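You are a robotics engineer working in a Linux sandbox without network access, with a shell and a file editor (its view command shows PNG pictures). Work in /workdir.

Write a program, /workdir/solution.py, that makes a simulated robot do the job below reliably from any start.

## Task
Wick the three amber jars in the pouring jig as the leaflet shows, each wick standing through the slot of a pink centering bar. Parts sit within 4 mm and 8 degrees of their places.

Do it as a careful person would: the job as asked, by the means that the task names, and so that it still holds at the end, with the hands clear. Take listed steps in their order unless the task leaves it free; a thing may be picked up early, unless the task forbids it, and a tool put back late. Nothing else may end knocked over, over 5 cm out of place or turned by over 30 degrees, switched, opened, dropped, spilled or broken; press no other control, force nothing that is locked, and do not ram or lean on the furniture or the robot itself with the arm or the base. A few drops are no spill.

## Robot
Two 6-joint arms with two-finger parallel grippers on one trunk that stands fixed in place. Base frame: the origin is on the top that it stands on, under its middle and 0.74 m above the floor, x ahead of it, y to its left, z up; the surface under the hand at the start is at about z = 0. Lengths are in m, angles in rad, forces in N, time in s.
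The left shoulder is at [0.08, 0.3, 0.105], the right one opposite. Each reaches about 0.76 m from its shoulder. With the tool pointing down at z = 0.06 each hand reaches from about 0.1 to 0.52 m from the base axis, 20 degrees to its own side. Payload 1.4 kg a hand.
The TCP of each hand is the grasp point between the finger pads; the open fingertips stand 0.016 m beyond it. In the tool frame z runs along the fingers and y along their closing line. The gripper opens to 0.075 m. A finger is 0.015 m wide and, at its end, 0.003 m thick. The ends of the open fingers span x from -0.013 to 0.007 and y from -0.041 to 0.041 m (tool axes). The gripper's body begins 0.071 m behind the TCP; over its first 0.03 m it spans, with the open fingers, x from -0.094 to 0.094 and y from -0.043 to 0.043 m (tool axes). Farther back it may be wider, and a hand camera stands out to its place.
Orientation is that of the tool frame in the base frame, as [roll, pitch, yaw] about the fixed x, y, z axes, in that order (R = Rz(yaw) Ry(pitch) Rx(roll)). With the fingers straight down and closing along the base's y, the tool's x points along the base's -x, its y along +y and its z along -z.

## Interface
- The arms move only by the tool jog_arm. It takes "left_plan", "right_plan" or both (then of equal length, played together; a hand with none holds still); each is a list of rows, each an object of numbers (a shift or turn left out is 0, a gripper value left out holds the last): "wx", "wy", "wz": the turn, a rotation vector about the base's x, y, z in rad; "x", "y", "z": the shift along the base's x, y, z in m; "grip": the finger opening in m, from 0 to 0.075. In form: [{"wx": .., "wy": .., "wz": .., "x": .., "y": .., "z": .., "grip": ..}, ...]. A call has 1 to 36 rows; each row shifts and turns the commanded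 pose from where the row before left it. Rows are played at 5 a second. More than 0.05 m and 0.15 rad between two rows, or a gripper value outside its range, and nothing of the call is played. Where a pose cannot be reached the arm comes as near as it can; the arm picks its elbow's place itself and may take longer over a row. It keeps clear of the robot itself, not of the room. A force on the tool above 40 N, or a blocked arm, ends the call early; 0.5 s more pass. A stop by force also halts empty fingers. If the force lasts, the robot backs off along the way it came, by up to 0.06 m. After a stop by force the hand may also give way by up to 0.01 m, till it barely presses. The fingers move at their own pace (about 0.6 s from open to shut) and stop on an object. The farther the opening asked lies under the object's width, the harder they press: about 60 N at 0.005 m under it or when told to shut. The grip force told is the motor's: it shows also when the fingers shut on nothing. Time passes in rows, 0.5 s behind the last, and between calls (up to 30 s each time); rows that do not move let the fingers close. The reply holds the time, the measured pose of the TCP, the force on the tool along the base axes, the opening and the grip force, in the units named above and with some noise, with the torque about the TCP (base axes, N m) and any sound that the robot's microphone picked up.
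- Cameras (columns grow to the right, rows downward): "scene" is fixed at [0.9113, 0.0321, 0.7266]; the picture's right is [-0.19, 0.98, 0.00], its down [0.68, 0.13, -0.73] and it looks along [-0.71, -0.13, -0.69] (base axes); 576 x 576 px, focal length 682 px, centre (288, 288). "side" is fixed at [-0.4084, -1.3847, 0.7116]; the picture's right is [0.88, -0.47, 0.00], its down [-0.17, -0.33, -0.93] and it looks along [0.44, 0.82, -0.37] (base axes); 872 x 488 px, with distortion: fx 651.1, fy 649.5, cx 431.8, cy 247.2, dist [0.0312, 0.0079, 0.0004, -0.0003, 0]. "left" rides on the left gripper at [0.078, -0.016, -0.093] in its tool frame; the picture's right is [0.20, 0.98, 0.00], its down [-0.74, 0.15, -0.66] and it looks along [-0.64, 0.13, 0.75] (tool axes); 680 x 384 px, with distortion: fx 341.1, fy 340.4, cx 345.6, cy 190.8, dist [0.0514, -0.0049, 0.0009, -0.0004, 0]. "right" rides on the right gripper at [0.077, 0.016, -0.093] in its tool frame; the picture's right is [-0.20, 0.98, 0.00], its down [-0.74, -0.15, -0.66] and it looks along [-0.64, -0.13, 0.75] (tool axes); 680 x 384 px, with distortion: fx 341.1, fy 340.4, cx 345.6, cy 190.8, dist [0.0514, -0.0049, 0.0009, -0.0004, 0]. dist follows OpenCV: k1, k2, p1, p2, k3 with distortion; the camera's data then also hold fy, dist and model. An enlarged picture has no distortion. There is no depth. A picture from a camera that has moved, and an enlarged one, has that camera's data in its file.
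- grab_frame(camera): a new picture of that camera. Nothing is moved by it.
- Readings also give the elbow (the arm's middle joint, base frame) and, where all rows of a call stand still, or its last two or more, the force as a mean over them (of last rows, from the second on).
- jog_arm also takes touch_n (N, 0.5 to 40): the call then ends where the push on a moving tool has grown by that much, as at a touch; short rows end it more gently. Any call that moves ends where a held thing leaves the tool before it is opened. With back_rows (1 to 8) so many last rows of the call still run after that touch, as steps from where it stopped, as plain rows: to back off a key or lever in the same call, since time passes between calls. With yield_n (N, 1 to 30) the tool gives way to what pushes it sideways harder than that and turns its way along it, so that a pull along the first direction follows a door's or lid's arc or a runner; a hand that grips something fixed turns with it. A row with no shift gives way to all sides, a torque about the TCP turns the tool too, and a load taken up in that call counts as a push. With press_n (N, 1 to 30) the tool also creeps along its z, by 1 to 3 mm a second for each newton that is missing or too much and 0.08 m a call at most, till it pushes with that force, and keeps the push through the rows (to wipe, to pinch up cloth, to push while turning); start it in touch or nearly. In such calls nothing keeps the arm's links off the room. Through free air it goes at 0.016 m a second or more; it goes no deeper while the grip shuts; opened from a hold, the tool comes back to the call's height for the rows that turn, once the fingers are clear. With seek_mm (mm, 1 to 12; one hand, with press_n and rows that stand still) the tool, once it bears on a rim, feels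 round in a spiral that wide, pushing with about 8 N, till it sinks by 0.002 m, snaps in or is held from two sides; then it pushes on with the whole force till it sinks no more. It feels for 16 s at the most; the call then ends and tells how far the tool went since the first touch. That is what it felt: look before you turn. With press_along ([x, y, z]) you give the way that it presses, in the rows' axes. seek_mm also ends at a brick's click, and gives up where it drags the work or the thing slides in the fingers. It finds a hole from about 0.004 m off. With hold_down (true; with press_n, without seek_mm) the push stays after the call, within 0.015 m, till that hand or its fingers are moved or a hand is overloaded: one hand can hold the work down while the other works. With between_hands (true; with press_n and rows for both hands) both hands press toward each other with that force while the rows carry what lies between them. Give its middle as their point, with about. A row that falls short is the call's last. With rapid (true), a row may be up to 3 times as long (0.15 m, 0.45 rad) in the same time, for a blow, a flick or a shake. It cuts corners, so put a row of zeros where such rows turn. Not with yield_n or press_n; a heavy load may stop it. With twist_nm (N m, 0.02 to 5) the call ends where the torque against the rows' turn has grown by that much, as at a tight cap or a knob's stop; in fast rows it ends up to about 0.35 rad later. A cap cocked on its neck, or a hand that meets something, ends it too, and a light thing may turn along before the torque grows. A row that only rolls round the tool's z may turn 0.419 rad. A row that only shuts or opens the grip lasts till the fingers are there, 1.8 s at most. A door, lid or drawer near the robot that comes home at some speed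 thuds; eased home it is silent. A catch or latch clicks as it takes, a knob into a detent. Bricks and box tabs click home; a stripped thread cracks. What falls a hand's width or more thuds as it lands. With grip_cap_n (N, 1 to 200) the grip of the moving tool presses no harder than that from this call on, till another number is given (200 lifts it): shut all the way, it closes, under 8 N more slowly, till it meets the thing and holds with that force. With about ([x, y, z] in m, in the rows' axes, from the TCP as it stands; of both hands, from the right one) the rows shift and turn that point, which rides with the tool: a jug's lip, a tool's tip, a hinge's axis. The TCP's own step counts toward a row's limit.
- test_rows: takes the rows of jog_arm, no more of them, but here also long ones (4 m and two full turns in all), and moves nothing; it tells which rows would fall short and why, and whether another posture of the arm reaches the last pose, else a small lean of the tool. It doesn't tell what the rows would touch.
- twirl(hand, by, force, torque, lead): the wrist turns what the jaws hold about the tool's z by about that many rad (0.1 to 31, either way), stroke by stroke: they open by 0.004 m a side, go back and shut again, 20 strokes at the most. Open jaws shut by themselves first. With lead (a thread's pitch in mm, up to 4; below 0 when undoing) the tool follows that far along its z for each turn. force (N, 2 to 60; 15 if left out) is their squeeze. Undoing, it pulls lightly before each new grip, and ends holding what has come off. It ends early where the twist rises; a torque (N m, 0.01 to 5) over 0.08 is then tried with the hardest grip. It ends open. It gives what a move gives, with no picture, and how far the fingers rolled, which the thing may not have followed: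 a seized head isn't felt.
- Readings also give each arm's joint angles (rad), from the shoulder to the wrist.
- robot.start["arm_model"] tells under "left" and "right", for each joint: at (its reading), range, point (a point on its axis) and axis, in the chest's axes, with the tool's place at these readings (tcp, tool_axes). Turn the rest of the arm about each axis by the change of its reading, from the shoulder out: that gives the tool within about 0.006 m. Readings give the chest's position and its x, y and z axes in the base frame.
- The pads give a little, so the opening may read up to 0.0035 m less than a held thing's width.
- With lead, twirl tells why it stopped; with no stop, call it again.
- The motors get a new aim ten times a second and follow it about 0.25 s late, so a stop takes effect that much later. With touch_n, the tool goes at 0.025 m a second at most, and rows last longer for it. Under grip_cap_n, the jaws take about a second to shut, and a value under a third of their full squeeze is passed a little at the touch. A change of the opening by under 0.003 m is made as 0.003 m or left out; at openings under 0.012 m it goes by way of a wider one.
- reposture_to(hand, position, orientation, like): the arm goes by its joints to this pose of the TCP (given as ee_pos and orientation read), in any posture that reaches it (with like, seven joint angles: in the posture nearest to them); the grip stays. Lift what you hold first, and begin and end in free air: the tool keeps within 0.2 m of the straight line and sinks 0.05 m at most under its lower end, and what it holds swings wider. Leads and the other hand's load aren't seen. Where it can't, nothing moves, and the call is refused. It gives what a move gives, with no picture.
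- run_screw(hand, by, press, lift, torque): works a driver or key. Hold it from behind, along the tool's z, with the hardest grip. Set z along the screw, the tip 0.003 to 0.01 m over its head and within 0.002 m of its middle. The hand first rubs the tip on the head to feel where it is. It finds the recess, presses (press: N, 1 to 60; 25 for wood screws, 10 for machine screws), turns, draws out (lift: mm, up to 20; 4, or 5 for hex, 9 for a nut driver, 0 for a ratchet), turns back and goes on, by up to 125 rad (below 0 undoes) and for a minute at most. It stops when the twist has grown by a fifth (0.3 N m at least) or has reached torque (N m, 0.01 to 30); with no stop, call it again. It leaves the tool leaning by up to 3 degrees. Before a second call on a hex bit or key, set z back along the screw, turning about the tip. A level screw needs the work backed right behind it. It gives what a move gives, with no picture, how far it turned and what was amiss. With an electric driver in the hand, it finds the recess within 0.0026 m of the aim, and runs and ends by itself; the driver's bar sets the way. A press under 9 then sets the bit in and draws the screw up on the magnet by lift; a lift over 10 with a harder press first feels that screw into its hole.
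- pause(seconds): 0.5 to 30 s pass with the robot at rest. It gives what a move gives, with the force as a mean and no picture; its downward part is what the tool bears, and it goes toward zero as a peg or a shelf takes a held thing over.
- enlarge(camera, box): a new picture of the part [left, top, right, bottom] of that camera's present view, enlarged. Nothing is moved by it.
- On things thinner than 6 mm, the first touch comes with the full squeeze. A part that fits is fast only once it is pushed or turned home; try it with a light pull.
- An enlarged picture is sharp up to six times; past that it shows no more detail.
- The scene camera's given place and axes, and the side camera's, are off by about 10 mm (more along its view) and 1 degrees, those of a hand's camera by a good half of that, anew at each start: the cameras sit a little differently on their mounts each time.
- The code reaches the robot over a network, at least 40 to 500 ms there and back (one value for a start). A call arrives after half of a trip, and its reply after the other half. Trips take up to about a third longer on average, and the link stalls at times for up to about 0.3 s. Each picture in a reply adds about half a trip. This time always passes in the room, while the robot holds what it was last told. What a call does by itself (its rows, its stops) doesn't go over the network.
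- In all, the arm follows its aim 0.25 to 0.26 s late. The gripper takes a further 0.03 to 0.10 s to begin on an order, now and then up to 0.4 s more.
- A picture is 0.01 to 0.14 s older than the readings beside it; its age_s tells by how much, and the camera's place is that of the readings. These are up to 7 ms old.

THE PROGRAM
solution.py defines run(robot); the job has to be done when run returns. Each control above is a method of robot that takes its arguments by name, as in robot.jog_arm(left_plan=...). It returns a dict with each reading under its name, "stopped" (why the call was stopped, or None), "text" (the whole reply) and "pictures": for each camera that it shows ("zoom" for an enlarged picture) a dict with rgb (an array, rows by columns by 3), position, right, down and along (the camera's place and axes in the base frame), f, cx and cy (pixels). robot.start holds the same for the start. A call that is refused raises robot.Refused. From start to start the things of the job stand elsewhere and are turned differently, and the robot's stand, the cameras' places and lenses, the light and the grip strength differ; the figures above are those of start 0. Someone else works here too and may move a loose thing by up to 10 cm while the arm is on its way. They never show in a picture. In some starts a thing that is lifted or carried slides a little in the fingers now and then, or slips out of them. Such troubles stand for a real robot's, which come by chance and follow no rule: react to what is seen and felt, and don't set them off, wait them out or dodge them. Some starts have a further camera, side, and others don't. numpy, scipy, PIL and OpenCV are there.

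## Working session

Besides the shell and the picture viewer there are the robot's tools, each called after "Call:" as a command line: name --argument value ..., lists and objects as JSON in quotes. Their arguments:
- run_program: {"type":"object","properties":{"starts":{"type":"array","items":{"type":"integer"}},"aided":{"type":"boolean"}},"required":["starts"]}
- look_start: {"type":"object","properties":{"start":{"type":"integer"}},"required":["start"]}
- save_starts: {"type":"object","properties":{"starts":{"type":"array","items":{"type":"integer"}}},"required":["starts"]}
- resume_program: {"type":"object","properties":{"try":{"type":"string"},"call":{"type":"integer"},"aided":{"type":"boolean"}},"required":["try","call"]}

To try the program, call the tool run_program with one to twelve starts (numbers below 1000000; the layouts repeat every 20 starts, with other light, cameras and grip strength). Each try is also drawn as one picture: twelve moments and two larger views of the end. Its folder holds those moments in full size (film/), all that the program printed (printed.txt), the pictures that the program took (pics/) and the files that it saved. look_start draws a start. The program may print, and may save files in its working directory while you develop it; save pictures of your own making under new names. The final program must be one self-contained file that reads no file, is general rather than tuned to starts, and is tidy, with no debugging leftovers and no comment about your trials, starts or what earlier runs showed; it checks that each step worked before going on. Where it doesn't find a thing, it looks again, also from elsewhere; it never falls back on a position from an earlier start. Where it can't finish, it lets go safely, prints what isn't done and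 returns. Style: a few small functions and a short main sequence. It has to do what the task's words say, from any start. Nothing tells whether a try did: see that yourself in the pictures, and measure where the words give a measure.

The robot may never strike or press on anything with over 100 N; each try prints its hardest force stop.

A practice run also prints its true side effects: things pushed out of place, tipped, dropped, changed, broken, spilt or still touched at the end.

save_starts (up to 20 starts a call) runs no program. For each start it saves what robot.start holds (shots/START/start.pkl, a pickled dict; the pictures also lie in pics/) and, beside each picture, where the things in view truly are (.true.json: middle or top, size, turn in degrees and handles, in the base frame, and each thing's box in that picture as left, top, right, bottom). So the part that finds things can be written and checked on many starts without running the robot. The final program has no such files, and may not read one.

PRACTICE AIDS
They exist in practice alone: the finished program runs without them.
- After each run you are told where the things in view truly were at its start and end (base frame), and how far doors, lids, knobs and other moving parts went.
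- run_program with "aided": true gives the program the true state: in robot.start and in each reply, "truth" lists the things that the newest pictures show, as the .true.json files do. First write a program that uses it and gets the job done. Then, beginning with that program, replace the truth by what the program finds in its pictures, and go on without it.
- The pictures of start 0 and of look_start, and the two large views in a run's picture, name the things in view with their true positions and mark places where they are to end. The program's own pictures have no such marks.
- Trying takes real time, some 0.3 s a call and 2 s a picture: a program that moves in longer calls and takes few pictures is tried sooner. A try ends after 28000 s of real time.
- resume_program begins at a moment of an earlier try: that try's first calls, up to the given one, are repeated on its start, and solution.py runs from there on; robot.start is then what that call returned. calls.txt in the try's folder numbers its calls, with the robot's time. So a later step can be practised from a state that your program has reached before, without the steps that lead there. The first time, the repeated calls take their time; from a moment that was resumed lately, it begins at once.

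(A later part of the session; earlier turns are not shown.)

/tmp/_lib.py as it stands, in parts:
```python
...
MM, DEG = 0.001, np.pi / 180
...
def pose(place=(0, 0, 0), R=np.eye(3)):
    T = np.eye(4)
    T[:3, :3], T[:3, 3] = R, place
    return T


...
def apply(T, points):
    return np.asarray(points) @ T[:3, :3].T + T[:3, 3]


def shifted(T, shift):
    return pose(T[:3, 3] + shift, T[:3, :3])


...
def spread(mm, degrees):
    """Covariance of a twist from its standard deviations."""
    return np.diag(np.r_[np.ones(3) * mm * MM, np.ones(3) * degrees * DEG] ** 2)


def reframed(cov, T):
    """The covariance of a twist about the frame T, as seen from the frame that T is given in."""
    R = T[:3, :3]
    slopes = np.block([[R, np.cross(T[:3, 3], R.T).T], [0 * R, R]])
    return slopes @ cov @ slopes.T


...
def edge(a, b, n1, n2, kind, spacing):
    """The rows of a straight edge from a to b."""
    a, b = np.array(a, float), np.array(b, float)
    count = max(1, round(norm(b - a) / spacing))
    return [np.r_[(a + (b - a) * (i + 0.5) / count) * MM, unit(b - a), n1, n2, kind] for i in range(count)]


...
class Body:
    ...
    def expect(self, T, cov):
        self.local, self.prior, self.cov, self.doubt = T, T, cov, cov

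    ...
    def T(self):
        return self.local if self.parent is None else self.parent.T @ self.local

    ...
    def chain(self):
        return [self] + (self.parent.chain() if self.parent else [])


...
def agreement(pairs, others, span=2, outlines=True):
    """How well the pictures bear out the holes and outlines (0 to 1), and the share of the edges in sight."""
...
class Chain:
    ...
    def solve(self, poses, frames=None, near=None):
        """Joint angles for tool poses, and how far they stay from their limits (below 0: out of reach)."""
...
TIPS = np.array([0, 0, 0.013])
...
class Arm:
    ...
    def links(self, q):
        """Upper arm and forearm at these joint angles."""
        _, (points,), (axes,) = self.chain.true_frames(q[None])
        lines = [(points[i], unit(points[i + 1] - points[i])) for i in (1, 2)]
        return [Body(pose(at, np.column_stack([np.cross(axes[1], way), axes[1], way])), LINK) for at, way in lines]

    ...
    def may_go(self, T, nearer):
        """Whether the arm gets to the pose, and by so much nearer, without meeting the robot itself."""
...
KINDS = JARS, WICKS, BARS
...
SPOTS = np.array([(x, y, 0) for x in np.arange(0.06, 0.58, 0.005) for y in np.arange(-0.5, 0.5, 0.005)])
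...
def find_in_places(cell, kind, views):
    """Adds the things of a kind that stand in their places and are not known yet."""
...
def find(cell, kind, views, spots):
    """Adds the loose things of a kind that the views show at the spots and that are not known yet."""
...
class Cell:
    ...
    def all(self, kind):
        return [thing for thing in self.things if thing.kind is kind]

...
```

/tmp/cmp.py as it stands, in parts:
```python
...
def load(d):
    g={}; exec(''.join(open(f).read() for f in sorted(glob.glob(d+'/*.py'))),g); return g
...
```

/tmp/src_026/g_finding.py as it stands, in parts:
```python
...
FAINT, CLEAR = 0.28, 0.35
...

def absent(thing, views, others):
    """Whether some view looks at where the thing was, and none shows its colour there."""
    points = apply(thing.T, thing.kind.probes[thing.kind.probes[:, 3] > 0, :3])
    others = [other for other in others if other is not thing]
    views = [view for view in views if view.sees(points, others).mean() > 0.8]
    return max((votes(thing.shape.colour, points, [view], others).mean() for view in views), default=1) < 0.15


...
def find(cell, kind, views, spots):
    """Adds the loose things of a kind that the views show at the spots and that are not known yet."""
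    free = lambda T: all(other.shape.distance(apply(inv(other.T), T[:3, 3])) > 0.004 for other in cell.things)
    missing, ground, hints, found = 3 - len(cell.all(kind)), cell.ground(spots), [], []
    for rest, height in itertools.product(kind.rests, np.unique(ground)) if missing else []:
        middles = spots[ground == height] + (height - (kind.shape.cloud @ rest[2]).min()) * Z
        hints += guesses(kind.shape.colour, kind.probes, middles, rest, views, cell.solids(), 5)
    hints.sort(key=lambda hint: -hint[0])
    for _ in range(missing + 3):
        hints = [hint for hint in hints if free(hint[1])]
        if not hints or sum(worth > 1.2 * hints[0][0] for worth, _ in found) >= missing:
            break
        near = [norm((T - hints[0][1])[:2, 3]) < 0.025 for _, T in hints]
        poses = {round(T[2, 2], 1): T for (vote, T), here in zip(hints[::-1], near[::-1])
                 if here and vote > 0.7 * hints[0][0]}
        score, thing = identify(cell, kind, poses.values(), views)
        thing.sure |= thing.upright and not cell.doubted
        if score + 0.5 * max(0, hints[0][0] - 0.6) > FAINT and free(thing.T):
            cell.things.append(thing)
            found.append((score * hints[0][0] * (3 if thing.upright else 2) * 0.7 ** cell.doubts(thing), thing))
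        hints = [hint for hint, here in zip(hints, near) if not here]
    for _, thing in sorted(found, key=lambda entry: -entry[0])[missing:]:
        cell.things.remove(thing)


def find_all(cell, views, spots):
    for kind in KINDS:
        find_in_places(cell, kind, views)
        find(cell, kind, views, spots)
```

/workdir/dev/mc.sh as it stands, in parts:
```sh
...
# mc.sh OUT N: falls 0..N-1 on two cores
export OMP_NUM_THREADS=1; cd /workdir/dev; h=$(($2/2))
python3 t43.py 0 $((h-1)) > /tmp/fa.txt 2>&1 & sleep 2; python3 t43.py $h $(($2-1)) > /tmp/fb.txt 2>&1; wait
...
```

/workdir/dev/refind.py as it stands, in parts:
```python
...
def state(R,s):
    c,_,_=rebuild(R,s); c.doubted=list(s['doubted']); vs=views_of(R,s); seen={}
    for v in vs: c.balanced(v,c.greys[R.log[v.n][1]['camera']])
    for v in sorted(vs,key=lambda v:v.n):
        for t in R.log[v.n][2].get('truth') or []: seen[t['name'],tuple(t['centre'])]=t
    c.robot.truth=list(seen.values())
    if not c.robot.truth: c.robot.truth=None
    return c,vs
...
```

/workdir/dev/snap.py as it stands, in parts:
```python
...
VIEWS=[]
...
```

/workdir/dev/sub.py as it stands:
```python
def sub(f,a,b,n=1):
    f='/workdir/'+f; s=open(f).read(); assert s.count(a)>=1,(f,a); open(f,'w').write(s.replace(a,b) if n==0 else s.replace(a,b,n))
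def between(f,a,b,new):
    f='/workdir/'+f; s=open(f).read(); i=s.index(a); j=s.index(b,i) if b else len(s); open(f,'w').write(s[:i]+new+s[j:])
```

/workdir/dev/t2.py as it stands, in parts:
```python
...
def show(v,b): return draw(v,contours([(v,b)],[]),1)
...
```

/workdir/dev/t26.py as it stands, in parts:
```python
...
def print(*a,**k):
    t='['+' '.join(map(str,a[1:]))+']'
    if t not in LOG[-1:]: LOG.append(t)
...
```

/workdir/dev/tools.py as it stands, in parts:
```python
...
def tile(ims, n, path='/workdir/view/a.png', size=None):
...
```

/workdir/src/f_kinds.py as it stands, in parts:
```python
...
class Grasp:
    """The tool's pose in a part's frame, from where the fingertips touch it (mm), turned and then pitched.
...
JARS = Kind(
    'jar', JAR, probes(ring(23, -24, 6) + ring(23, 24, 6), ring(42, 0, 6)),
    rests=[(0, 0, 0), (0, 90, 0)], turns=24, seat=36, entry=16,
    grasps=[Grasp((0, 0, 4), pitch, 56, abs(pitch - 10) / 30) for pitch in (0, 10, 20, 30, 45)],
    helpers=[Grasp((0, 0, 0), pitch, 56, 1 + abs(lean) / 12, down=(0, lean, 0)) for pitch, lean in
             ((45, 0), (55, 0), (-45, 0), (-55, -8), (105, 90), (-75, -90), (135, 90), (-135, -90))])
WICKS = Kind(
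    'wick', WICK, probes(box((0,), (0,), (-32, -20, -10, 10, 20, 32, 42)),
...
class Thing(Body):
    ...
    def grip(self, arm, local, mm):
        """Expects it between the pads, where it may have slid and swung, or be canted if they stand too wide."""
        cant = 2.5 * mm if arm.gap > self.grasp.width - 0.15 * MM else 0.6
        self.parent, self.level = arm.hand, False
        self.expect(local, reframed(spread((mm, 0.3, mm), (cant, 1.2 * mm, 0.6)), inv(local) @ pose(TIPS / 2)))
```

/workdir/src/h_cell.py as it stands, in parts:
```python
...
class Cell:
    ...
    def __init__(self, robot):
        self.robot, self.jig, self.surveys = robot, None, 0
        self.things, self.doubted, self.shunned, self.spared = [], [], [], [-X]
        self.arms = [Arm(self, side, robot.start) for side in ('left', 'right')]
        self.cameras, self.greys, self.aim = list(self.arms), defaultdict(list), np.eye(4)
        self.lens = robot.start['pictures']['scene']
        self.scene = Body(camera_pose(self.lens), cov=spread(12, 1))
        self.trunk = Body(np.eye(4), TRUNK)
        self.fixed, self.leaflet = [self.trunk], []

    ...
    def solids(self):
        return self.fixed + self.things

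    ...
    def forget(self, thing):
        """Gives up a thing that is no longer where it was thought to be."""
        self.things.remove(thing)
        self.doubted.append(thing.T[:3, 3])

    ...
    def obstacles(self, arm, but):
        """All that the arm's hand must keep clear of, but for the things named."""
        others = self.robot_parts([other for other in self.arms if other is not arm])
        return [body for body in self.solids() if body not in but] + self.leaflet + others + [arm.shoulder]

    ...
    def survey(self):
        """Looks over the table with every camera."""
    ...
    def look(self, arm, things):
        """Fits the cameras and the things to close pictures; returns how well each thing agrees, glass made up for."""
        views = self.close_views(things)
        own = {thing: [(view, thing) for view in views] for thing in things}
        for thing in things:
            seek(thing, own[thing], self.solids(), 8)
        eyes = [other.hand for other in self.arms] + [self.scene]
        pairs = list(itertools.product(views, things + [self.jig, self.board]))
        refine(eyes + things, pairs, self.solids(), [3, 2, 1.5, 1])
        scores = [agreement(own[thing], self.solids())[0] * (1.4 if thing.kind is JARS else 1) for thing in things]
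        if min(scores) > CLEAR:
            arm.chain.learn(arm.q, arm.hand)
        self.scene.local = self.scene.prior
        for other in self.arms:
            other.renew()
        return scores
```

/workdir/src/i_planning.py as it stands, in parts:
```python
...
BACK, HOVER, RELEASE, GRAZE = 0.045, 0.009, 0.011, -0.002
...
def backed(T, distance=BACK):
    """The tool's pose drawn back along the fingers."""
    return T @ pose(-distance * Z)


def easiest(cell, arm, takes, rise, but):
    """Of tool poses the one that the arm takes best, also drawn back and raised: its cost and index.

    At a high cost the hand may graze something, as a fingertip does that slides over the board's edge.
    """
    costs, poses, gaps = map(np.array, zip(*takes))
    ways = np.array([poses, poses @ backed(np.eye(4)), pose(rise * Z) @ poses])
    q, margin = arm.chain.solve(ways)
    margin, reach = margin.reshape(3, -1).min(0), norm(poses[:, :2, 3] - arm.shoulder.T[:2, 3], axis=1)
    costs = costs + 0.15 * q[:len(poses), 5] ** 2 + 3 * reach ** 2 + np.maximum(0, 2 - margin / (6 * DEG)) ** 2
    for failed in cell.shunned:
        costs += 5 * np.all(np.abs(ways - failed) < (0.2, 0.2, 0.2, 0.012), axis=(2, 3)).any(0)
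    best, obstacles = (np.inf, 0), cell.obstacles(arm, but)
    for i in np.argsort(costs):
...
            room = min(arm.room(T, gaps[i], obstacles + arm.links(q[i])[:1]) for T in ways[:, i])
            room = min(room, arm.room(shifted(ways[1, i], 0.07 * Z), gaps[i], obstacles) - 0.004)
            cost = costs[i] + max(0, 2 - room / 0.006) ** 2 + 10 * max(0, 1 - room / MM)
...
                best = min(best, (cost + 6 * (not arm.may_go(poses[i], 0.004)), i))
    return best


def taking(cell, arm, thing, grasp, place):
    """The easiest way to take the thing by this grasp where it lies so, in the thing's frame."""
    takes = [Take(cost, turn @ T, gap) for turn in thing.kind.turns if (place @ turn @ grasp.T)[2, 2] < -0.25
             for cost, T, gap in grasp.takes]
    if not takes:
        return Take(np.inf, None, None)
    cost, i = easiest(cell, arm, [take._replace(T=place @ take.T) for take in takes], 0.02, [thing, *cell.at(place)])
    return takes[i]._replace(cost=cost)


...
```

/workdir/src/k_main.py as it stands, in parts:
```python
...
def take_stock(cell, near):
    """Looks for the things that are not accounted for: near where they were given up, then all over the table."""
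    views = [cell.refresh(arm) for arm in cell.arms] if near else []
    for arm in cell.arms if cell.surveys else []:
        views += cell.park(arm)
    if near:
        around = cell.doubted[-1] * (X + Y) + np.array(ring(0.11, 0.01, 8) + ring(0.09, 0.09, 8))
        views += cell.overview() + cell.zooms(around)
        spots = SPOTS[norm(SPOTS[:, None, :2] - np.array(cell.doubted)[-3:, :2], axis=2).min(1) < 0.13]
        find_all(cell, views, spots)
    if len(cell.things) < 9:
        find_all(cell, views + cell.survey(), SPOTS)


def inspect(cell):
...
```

View /workdir/view/a.png

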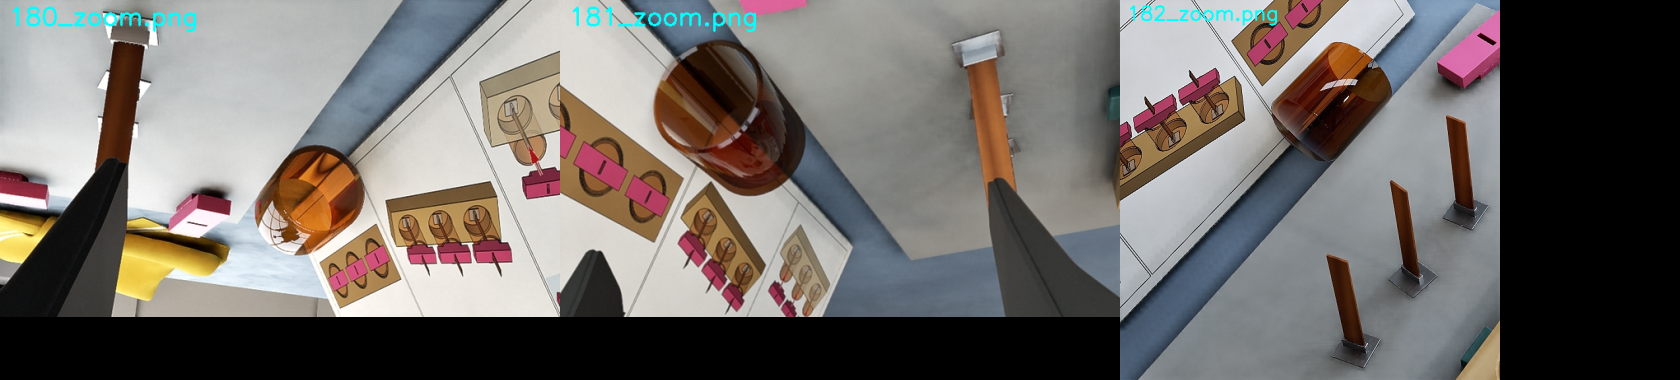

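```bash
cd /workdir; F='s/hand \[[^]]*\]//; s/ d\[[^]]*\]//g'; grep -n -B14 -A22 "TROUBLE" runs/028_start103/dbg.txt | sed "$F" | cut -d- -f2- | cut -c1-230 | grep -v "fix True"; echo; grep -B22 -A6 "TROUBLE" runs/028_start119/dbg.txt | sed "$F" | cut -c1-200 | grep -v "fix True"
```

```text
#546   look  | bar 0.90 err(-0.1 -0.4 0.1 y0 t0/0 z8)
#548 #550   settle [-1.0 0.2 -0.4|0.0 -0.4 0.0]
#550   look  | bar 0.90 err(-0.1 -0.3 0.1 y0 t0/0 z8)
#552 #558   advance short -0.9 [-0.4 1.0 0.9|-0.2 -0.5 0.1]
#559   grip 0.0 -> 24.5 [-1.5 1.7 -1.3|-0.3 0.1 -0.4]
#562   look  | bar 0.70 err(-0.9 0.9 1.3 y-1 t9/9 z135) held[1.6 1.2 0.5|8.5 3.2 -2.3] | jar 0.93 err(-0.3 -0.0 -0.2 t0/0 z48) | wick 0.00 err(-0.4 0.4 0.0 y0 t0/0 z69)
#564 #569   settle [0.9 0.0 -0.1|0.0 0.4 -0.4]
#569   look  | bar 0.65 err(-1.3 0.5 0.9 y0 t1/0 z131) held[1.7 1.1 0.3|7.5 3.6 -2.7] | jar 0.94 err(-0.3 -0.0 -0.2 t0/0 z48) | wick 0.00 err(-0.4 0.4 0.0 y0 t0/0 z69)
#571 #573   settle [0.0 0.6 -0.0|-0.1 -0.3 0.0]
#573   look  | bar 0.65 err(-0.8 1.2 -0.0 y1 t0/1 z132) held[1.7 1.1 0.5|7.6 3.5 -2.7] | jar 0.94 err(-0.3 -0.0 -0.2 t0/0 z48) | wick 0.00 err(-0.4 0.4 0.0 y0 t0/0 z69)
#575 #580   settle [0.5 -0.8 0.0|-0.1 0.1 -0.1]
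#580   look  | bar 0.66 err(-1.1 -0.1 0.7 y0 t0/1 z131) held[1.6 1.2 0.5|7.7 3.5 -2.7] | jar 0.92 err(-0.3 -0.1 -0.2 t0/0 z48) | wick 0.00 err(-0.4 0.4 0.0 y0 t0/0 z69)
#582 #583   settle [0.5 0.2 -0.0|0.1 0.1 -0.1]
191:TROUBLE a wick does not show in its place
#584 #591   advance short 0.6 [0.6 0.6 -0.6|0.1 0.1 -0.1]
#592   grip 35.0 -> 34.9 [-0.5 -0.3 1.8|0.0 -0.4 0.1]
#598   grip 75.0 -> 74.8 [0.7 -0.3 0.0|0.1 -0.3 -0.2]
#600   grip 75.0 -> 75.0 [-0.0 0.0 0.0|0.0 0.0 -0.0]
#604 FOUND IN PLACE wick err(-0.3 0.4 0.3 y-1 t0/0 z69)
#604 FIND bar 2 -> 3 err(0.4 -0.7 -0.6 y-1 t0/0 z20)
#604 PLAN left wick [216.  43.  69.] -> [225.  46.  69.]  g2 cost 1.6
#605   grip 19.8 -> 19.7 [-1.4 0.7 -0.6|0.2 0.0 0.4]
#608   look  | wick 0.54 err(0.2 -0.9 -0.0 y4 t1/0 z69)
#611 #612   settle [0.5 -0.1 -0.4|-0.0 -0.0 0.1]
#612   look  | wick 0.53 err(0.1 -0.6 -0.1 y8 t0/0 z69)
#615 #620   advance short -0.6 [-0.1 0.1 0.6|0.1 0.0 0.1]
#621   grip 0.0 -> 0.6 [-0.3 0.7 0.8|-0.2 -0.0 -0.2]
#624   look  | wick 0.64 err(-0.2 -0.1 0.3 y0 t1/0 z139) held[0.6 -0.0 -3.1|-0.1 -0.6 -0.5] | jar 1.02 err(-0.6 -0.1 -0.2 t0/0 z48)
#627 #632   settle [-0.2 -0.1 0.3|0.1 -0.1 0.0]
#632   look  | wick 0.61 err(-0.4 -0.1 -0.3 y0 t1/0 z133) held[1.0 0.0 -2.1|-0.1 -1.1 -0.6] | jar 1.02 err(-0.6 -0.1 -0.1 t0/0 z48)

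#601 #606   settle [0.2 -0.3 1.0|0.0 -0.1 0.1]
#606   look  | bar 0.73 err(-0.6 -0.6 -0.2 y-0 t0/1 z132) held[-0.4 0.1 -0.7|-0.7 0.0 -0.2] | jar 0.99 err(0.4 0.1 0.1 t0/0 z48) | wick 0.70 err(0.3 0.0 -0.0 y1 t0/0 z69)
#609 #614   advance short 0.3 [0.6 0.6 -0.5|0.1 0.2 -0.0]
#614 #620   advance short -0.7 [0.9 -0.5 0.5|-0.1 0.2 0.1]
#620 #622   advance short -0.2 [0.8 -0.2 0.1|-0.0 0.0 0.1]
#622 #626   advance short 0.1 [-0.1 -0.2 0.1|0.0 -0.1 0.0]
#626 #628   advance short 0.0 [-1.1 0.0 -0.1|-0.0 -0.2 0.2]
#628 #632   advance short 1.1 [1.1 -0.4 -0.1|0.0 0.2 0.1]
#633   grip 35.0 -> 35.5 [0.1 -0.5 1.3|-0.1 0.1 -0.1]
#635   look  | bar 0.80 err(0.4 -0.1 0.3 y-0 t0/0 z81)
#640   grip 75.0 -> 74.9 [0.9 0.2 -0.3|0.2 -0.0 0.1]
#705 PLAN right bar [ 188. -182.    7.] -> [252.   0.  81.]  g3 cost 9.4
#706   grip 46.2 -> 46.1 [-0.4 0.3 0.2|-0.1 -0.2 -0.4]
#709   look  | bar 0.76 err(0.2 -0.2 -0.1 y-0 t0/0 z8)
#712 #715   settle [-0.3 -0.9 0.2|0.0 -0.2 0.1]
#715   look  | bar 0.84 err(0.1 -0.2 -0.0 y-0 t0/0 z8)
#717 #722   advance short 0.4 [0.1 0.3 -0.4|0.2 0.0 -0.0]
#723   grip 0.0 -> 24.5 [-0.0 -0.4 -0.1|0.0 0.2 0.1]
#726   look  | bar 0.71 err(0.5 -0.1 -0.2 y-0 t12/12 z138) held[-0.9 2.2 0.9|11.5 0.1 0.2] | jar 1.05 err(0.2 -0.6 0.1 t0/0 z48) | wick 0.76 err(-0.4 -0.4 -0.3 y1 t0/0 z69)
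TROUBLE the right arm cannot reach its aim
#730 #733   advance short 6.6 [-0.3 2.0 -6.3|-0.2 -0.4 -0.2]
#734   grip 35.0 -> 35.3 [1.1 -0.8 2.3|-0.1 0.4 0.3]
#740   grip 75.0 -> 74.9 [-0.1 -0.4 -0.1|-0.0 -0.1 -0.3]
```

```bash
cd /workdir; F='s/hand \[[^]]*\]//; s/ d\[[^]]*\]//g'; grep -B14 -A8 "short 7.8" runs/028_start127/dbg.txt | sed "$F" | cut -c1-200 | grep -v "fix True"; cd dev; export OMP_NUM_THREADS=1; cat > t46.py <<'EOF'
from refind import *
import t45, snap
R=load(sys.argv[1]); s=[s for s in R.snaps if s['what']=='find' and s['n']==int(sys.argv[2])][0]; c,vs=state(R,s)
og=snap.guesses
def g(colour,probes,middles,rest,views,others,count):
    r=og(colour,probes,middles,rest,views,others,count)
    if colour==sys.argv[3]: print('hints',[('%.2f'%v,*(apply(inv(c.jig.T),T[:3,3])*1000).round().astype(int).tolist()) for v,T in r])
    return r
snap.guesses=g
for k in KINDS:
    snap.identify=t45.ident if k.shape.colour==sys.argv[3] else t45.oid
    find_in_places(c,k,vs); find(c,k,vs,SPOTS)
    if k.shape.colour==sys.argv[3]: break
VIEWS[:]=vs; tile(show(c,c.all(k)),4,size=(480,290))
EOF
python3 t46.py 028_start112 34 wick | cut -c1-170
```

```text
#610   look  | bar 0.81 err(0.1 -0.6 0.2 y-0 t89/90 z12)
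#612 #613   settle [0.2 -0.5 -1.0|0.1 -0.0 -0.1]
#613   look  | bar 0.81 err(0.2 -0.4 0.3 y-0 t89/90 z12)
#615 #620   advance short -0.2 [-0.9 -0.4 0.2|0.0 -0.0 -0.0]
#621   grip 0.0 -> 9.9 [-0.0 -0.4 0.3|-0.1 0.1 0.2]
#625   fix False [0.0 -0.0 0.0|-0.0 0.0 0.0]
#625   look  | bar 0.38 err(-5.2 7.1 9.7 y-17 t39/37 z31) held[-1.7 -0.9 2.7|-1.8 -7.6 -2.2]
#628 #633   settle [1.5 -1.6 -0.6|0.0 0.3 -0.6]
#633   look  | bar 0.37 err(-3.2 8.0 8.6 y-16 t38/35 z29) held[-0.7 -1.1 3.3|-2.3 -8.6 -2.2]
#636 #641   settle [0.8 -0.8 -0.3|0.3 0.2 -0.5]
#641   look  | bar 0.36 err(-3.4 8.3 7.9 y-16 t38/34 z29) held[-0.4 -1.3 3.1|-2.3 -8.0 -2.5]
#644 #649   settle [0.9 -1.0 0.2|0.2 0.2 -0.2]
#649   look  | bar 0.37 err(-3.9 7.7 7.4 y-15 t38/34 z29) held[-0.5 -1.2 3.2|-2.2 -7.1 -3.1]
#652 #657   settle [-1.0 0.2 -0.3|0.0 -0.1 -0.2]
#657 #658   advance short 7.8 [-1.4 -6.3 -4.5|0.3 -0.4 0.1]
#661   fix False [0.0 0.0 0.0|-0.0 0.0 0.0]
#661   look  | bar 0.48 err(-0.6 2.2 1.2 y-3 t36/35 z29) held[4.8 -0.4 4.3|-0.2 -18.9 -2.7]
#664 #669   settle [0.9 2.5 0.7|-0.5 0.2 0.6]
#669   look  | bar 0.82 err(-0.2 -0.4 0.5 y-0 t37/37 z27) held[6.1 0.1 5.0|0.5 -23.2 -1.1]
#672 #677   settle [0.1 -1.2 -0.1|0.2 -0.2 -0.2]
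#677   look  | bar 0.88 err(0.2 -0.4 0.9 y0 t38/38 z33) held[6.1 0.1 5.1|0.4 -23.1 -0.4]
#680 #684   advance short -0.4 [0.2 0.4 0.3|0.2 0.1 -0.3]
#685   grip 22.0 -> 21.8 [-1.4 0.2 -0.3|-0.1 -0.1 -0.1]
hints [('0.38', -500, -85, 34), ('0.38', -501, -120, 34), ('0.36', -476, -111, 34), ('0.36', -37, 291, 34), ('0.35', -451, -106, 34)]
hints [('0.91', -34, 111, 46), ('0.83', 26, 115, 46), ('0.72', 86, 115, 46), ('0.40', -99, 46, 46), ('0.34', 111, 110, 46)]
hints [('0.27', -94, 36, 68), ('0.25', -59, 36, 68), ('0.24', -80, -9, 68), ('0.24', -124, 32, 68), ('0.23', 105, -40, 68)]
hints [('0.54', 346, 73, -6), ('0.48', 351, 103, -6), ('0.43', -253, 158, -6), ('0.41', 346, 43, -6), ('0.41', 351, 128, -6)]
hints [('0.51', -115, -44, 6), ('0.46', -64, 46, 6), ('0.45', -45, -44, 6), ('0.44', -89, 46, 6), ('0.42', -83, 206, 6)]
hints [('0.59', -80, 11, 28), ('0.57', -85, -14, 28), ('0.54', 101, 25, 28), ('0.53', 95, -20, 28), ('0.52', -94, 31, 28)]
hints [('0.56', -53, 216, -3), ('0.49', 341, 68, -3), ('0.49', -28, 216, -3), ('0.48', 346, 93, -3), ('0.46', -168, 217, -3)]
hints [('0.75', -75, -44, 9), ('0.68', -100, -44, 9), ('0.63', -50, -44, 9), ('0.53', 80, -45, 9), ('0.52', -74, 46, 9)]
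hints [('0.58', -85, 16, 31), ('0.55', -90, -14, 31), ('0.54', -60, 1, 31), ('0.52', 90, 15, 31), ('0.49', -25, -9, 31)]
   0.48 0.51 [-34. 111.  46.] wick [-34. 115.  47.] z [-0.02  0.    1.  ] x [-0.94  0.33 -0.02] True
   0.77 0.80 [-34. 111.  46.] wick [-35. 115.  46.] z [-0.01  0.    1.  ] x [-1.   -0.09 -0.01] True
   0.77 0.80 [-34. 111.  46.] wick [-35. 115.  46.] z [-0.01  0.    1.  ] x [-1.   -0.09 -0.01] True
   0.41 0.44 [ 26. 115.  46.] wick [ 25. 115.  46.] z [ 0. -0.  1.] x [-0.74 -0.67  0.  ] True
   0.45 0.48 [ 26. 115.  46.] wick [ 24. 113.  47.] z [-0.  0.  1.] x [ 0.76 -0.65  0.  ] True
   0.61 0.64 [ 26. 115.  46.] wick [ 25. 115.  45.] z [-0. -0.  1.] x [ 0.98 -0.19  0.  ] True
   0.06 -0.75 [-75. -44.   9.] wick [-72. -42.  -3.] z [ 1.    0.02 -0.05] x [-0.02  1.    0.  ] True
   0.52 0.50 [-75. -44.   9.] wick [-79. -42.   9.] z [ 1.    0.02 -0.05] x [-0.02  1.    0.03] True
   0.01 -0.81 [-75. -44.   9.] wick [-76. -42.  -3.] z [-1.    0.03 -0.05] x [-0.03 -1.   -0.  ] True
   0.58 0.56 [-75. -44.   9.] wick [-85. -42.   9.] z [-1.    0.02 -0.05] x [-0.02 -1.   -0.02] True
   0.48 0.51 [ 86. 115.  46.] wick [ 85. 115.  46.] z [-0.  0.  1.] x [-1.   -0.05 -0.  ] True
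   0.32 0.35 [ 86. 115.  46.] wick [ 89. 117.  46.] z [0. 0. 1.] x [-0.64 -0.77  0.  ] True
   0.48 0.51 [ 86. 115.  46.] wick [ 85. 115.  46.] z [-0.  0.  1.] x [1.   0.05 0.  ] True
```

```bash
cd /workdir && python3 - <<'EOF'
import sys; sys.path.insert(0,'/workdir/dev')
from sub import *
sub('src/f_kinds.py','''             ((45, 0), (55, 0), (-45, 0), (-55, -8), (105, 90), (-75, -90), (135, 90), (-135, -90))])''',
'''             ((45, 0), (55, 0), (-45, 0), (-55, -8), (105, 90), (-75, -90), (135, 90), (-135, -90))]
    + [Grasp((0, -side * 12, 0), 0, 60, 10, (side * 90, 0, 0), down=(0, -15, 0)) for side in (1, -1)])''')
sub('src/f_kinds.py','''        """Expects it between the pads, where it may have slid and swung, or be canted if they stand too wide."""
        cant = 2.5 * mm if arm.gap > self.grasp.width - 0.15 * MM else 0.6
        self.parent, self.level = arm.hand, False
        self.expect(local, reframed(spread((mm, 0.3, mm), (cant, 1.2 * mm, 0.6)), inv(local) @ pose(TIPS / 2)))''',
'''        """Expects it between the pads: slid a little, swung if held off its middle, canted if they stand too wide."""
        cant = 2.5 * mm if arm.gap > self.grasp.width - 0.15 * MM else 0.6
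        swing = mm * max(1.2, norm(arm.hand.T[:2, :3] @ (local[:3, 3] - TIPS)) / 0.008)
        self.parent, self.level = arm.hand, False
        self.expect(local, reframed(spread((mm, 0.3, mm), (cant, swing, 0.6)), inv(local) @ pose(TIPS / 2)))''')
sub('src/g_finding.py','worth > 1.2 * hints[0][0]','worth > 1.8 * hints[0][0]')
sub('src/h_cell.py','self.things, self.doubted, self.shunned, self.spared = [], [], [], [-X]','self.things, self.ghosts, self.doubted, self.shunned, self.spared = [], [], [], [], [-X]')
sub('src/h_cell.py','''        """Gives up a thing that is no longer where it was thought to be."""
        self.things.remove(thing)
''','''        """Gives up a thing that may not be where it was thought to be; till the next search the hands still avoid it."""
        self.things.remove(thing)
        self.ghosts += [] if thing.parent else [thing]
''')
sub('src/h_cell.py','''        return [body for body in self.solids() if body not in but] + self.leaflet + others + [arm.shoulder]''',
'''        return [body for body in self.solids() + self.ghosts + self.leaflet if body not in but] + others + [arm.shoulder]''')
sub('src/h_cell.py','''        """Fits the cameras and the things to close pictures; returns how well each thing agrees, glass made up for."""''',
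'''        """Fits the cameras and the things to close pictures; returns how well each thing agrees with them."""''')
sub('src/h_cell.py','''        scores = [agreement(own[thing], self.solids())[0] * (1.4 if thing.kind is JARS else 1) for thing in things]
''','''        scores = [verdict(thing, own[thing], self.solids()) for thing in things]
''')
sub('src/g_finding.py','''def absent(thing, views, others):''','''def verdict(thing, pairs, others):
    """How well a thing agrees, with the faint edges of glass made up for; neither faint nor clear if it is hidden."""
    score, share = agreement(pairs, others)
    return np.interp(share, (0.01, 0.04), ((FAINT + CLEAR) / 2, score * (1.4 if thing.kind is JARS else 1)))


def absent(thing, views, others):''')
sub('src/k_main.py','''        find_all(cell, views + cell.survey(), SPOTS)
''','''        find_all(cell, views + cell.survey(), SPOTS)
    cell.ghosts.clear()
''')
between('src/i_planning.py','def easiest(cell, arm, takes, rise, but):','def taking(','''def least_room(cell, arm, ways, gap, obstacles):
    """The hand's clearance at its poses and well above them. The leaflet's shape is ample, so it counts for less."""
    room = min(arm.room(shifted(ways[1], 0.07 * Z), gap, obstacles + cell.leaflet) - 0.004,
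               *(arm.room(T, gap, obstacles) for T in ways))
    leaflet = min(arm.room(T, gap, cell.leaflet) for T in ways)
    return min(room, max(leaflet, leaflet / 6))


def easiest(cell, arm, takes, rise, but):
    """Of tool poses the one that the arm takes best, also drawn back and raised: its cost and index.

    At a high cost the hand may graze something, as a fingertip does that slides over the board's edge.
    """
    costs, poses, gaps = map(np.array, zip(*takes))
    ways = np.array([poses, poses @ backed(np.eye(4)), pose(rise * Z) @ poses])
    q, margin = arm.chain.solve(ways)
    margin, reach = margin.reshape(3, -1).min(0), norm(poses[:, :2, 3] - arm.shoulder.T[:2, 3], axis=1)
    costs = costs + 0.15 * q[:len(poses), 5] ** 2 + 3 * reach ** 2 + np.maximum(0, 2 - margin / (6 * DEG)) ** 2
    for failed in cell.shunned:
        costs += 5 * np.all(np.abs(ways - failed) < (0.2, 0.2, 0.2, 0.012), axis=(2, 3)).any(0)
    best, obstacles = (np.inf, 0), cell.obstacles(arm, but + cell.leaflet)
    for i in np.argsort(costs):
        if margin[i] > 2 * DEG and costs[i] < best[0] and arm.room(poses[i], gaps[i], []) > 0:
            room = least_room(cell, arm, ways[:, i], gaps[i], obstacles + arm.links(q[i])[:1])
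            cost = costs[i] + max(0, 2 - room / 0.006) ** 2 + 10 * max(0, 1 - room / MM)
            if room > GRAZE and cost < best[0] and arm.may_go(poses[i], 0):
                best = min(best, (cost + 6 * (not arm.may_go(poses[i], 0.004)), i))
    return best


''')
EOF
grep -n "links(q" src/i_planning.py
```

```text
36:            room = least_room(cell, arm, ways[:, i], gaps[i], obstacles + arm.links(q[i])[:1])
```

```bash
cd /workdir && ls && wc -l src/*.py && cat build.sh && ls dev runs | head -120
```

```text
build.sh
dev
pics
runs
shots
solution.py
src
start0
view
   67 src/a_geometry.py
   99 src/b_shapes.py
  280 src/c_vision.py
   91 src/d_chain.py
  205 src/e_arm.py
  130 src/f_kinds.py
  154 src/g_finding.py
  248 src/h_cell.py
  163 src/i_planning.py
  142 src/j_handling.py
  108 src/k_main.py
 1687 total
#!/bin/bash
# build.sh [extra files]: solution.py = src/* + extras
cd /workdir; cat src/*.py "$@" > solution.py; python3 -c "import ast;ast.parse(open('solution.py').read())"; wc -l solution.py
dev:
anchors.py
base_a.txt
base_b.txt
cal.pkl
calset.py
chaos.py
cover.py
dbg.txt
exp1.py
exp2.py
exp3.py
exp4.py
exp5.py
exp6.py
exp7.py
fake.py
finals.py
kin.py
logger.py
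looks.py
mc.sh
moved.py
pics.py
recorder.py
refind.py
resume.py
s68.pkl
slips.py
snap.py
sub.py
sum.py
t1.py
t10.py
t11.py
t12.py
t13.py
t14.py
t15.py
t16.py
t17.py
t18.py
t19.py
t2.py
t20.py
t21.py
t22.py
t23.py
t24.py
t25.py
t26.py
t27.py
t28.py
t29.py
t3.py
t30.py
t31.py
t32.py
t33.py
t34.py
t35.py
t4.py
t40.py
t41.py
t42.py
t43.py
t44.py
t45.py
t46.py
t5.py
t6.py
t7.py
t8.py
t9.py
tools.py
trace.py
why.py

runs:
002_start5
002_start7
003_start2
004_start2
004_start9
005_start16
007_start0
007_start25
007_start7
008_start14
008_start19
008_start20
008_start23
008_start29
008_start35
008_start7
008_start8
009_start2
009_start6
010_start2
010_start6
010_start9
011_start0
011_start12
011_start2
011_start6
011_start7
011_start8
012_start8
013_start8
014_start12
014_start9
015_start12
015_start9
016_start41
016_start43
016_start44
016_start48
016_start50
016_start57
017_start60
```

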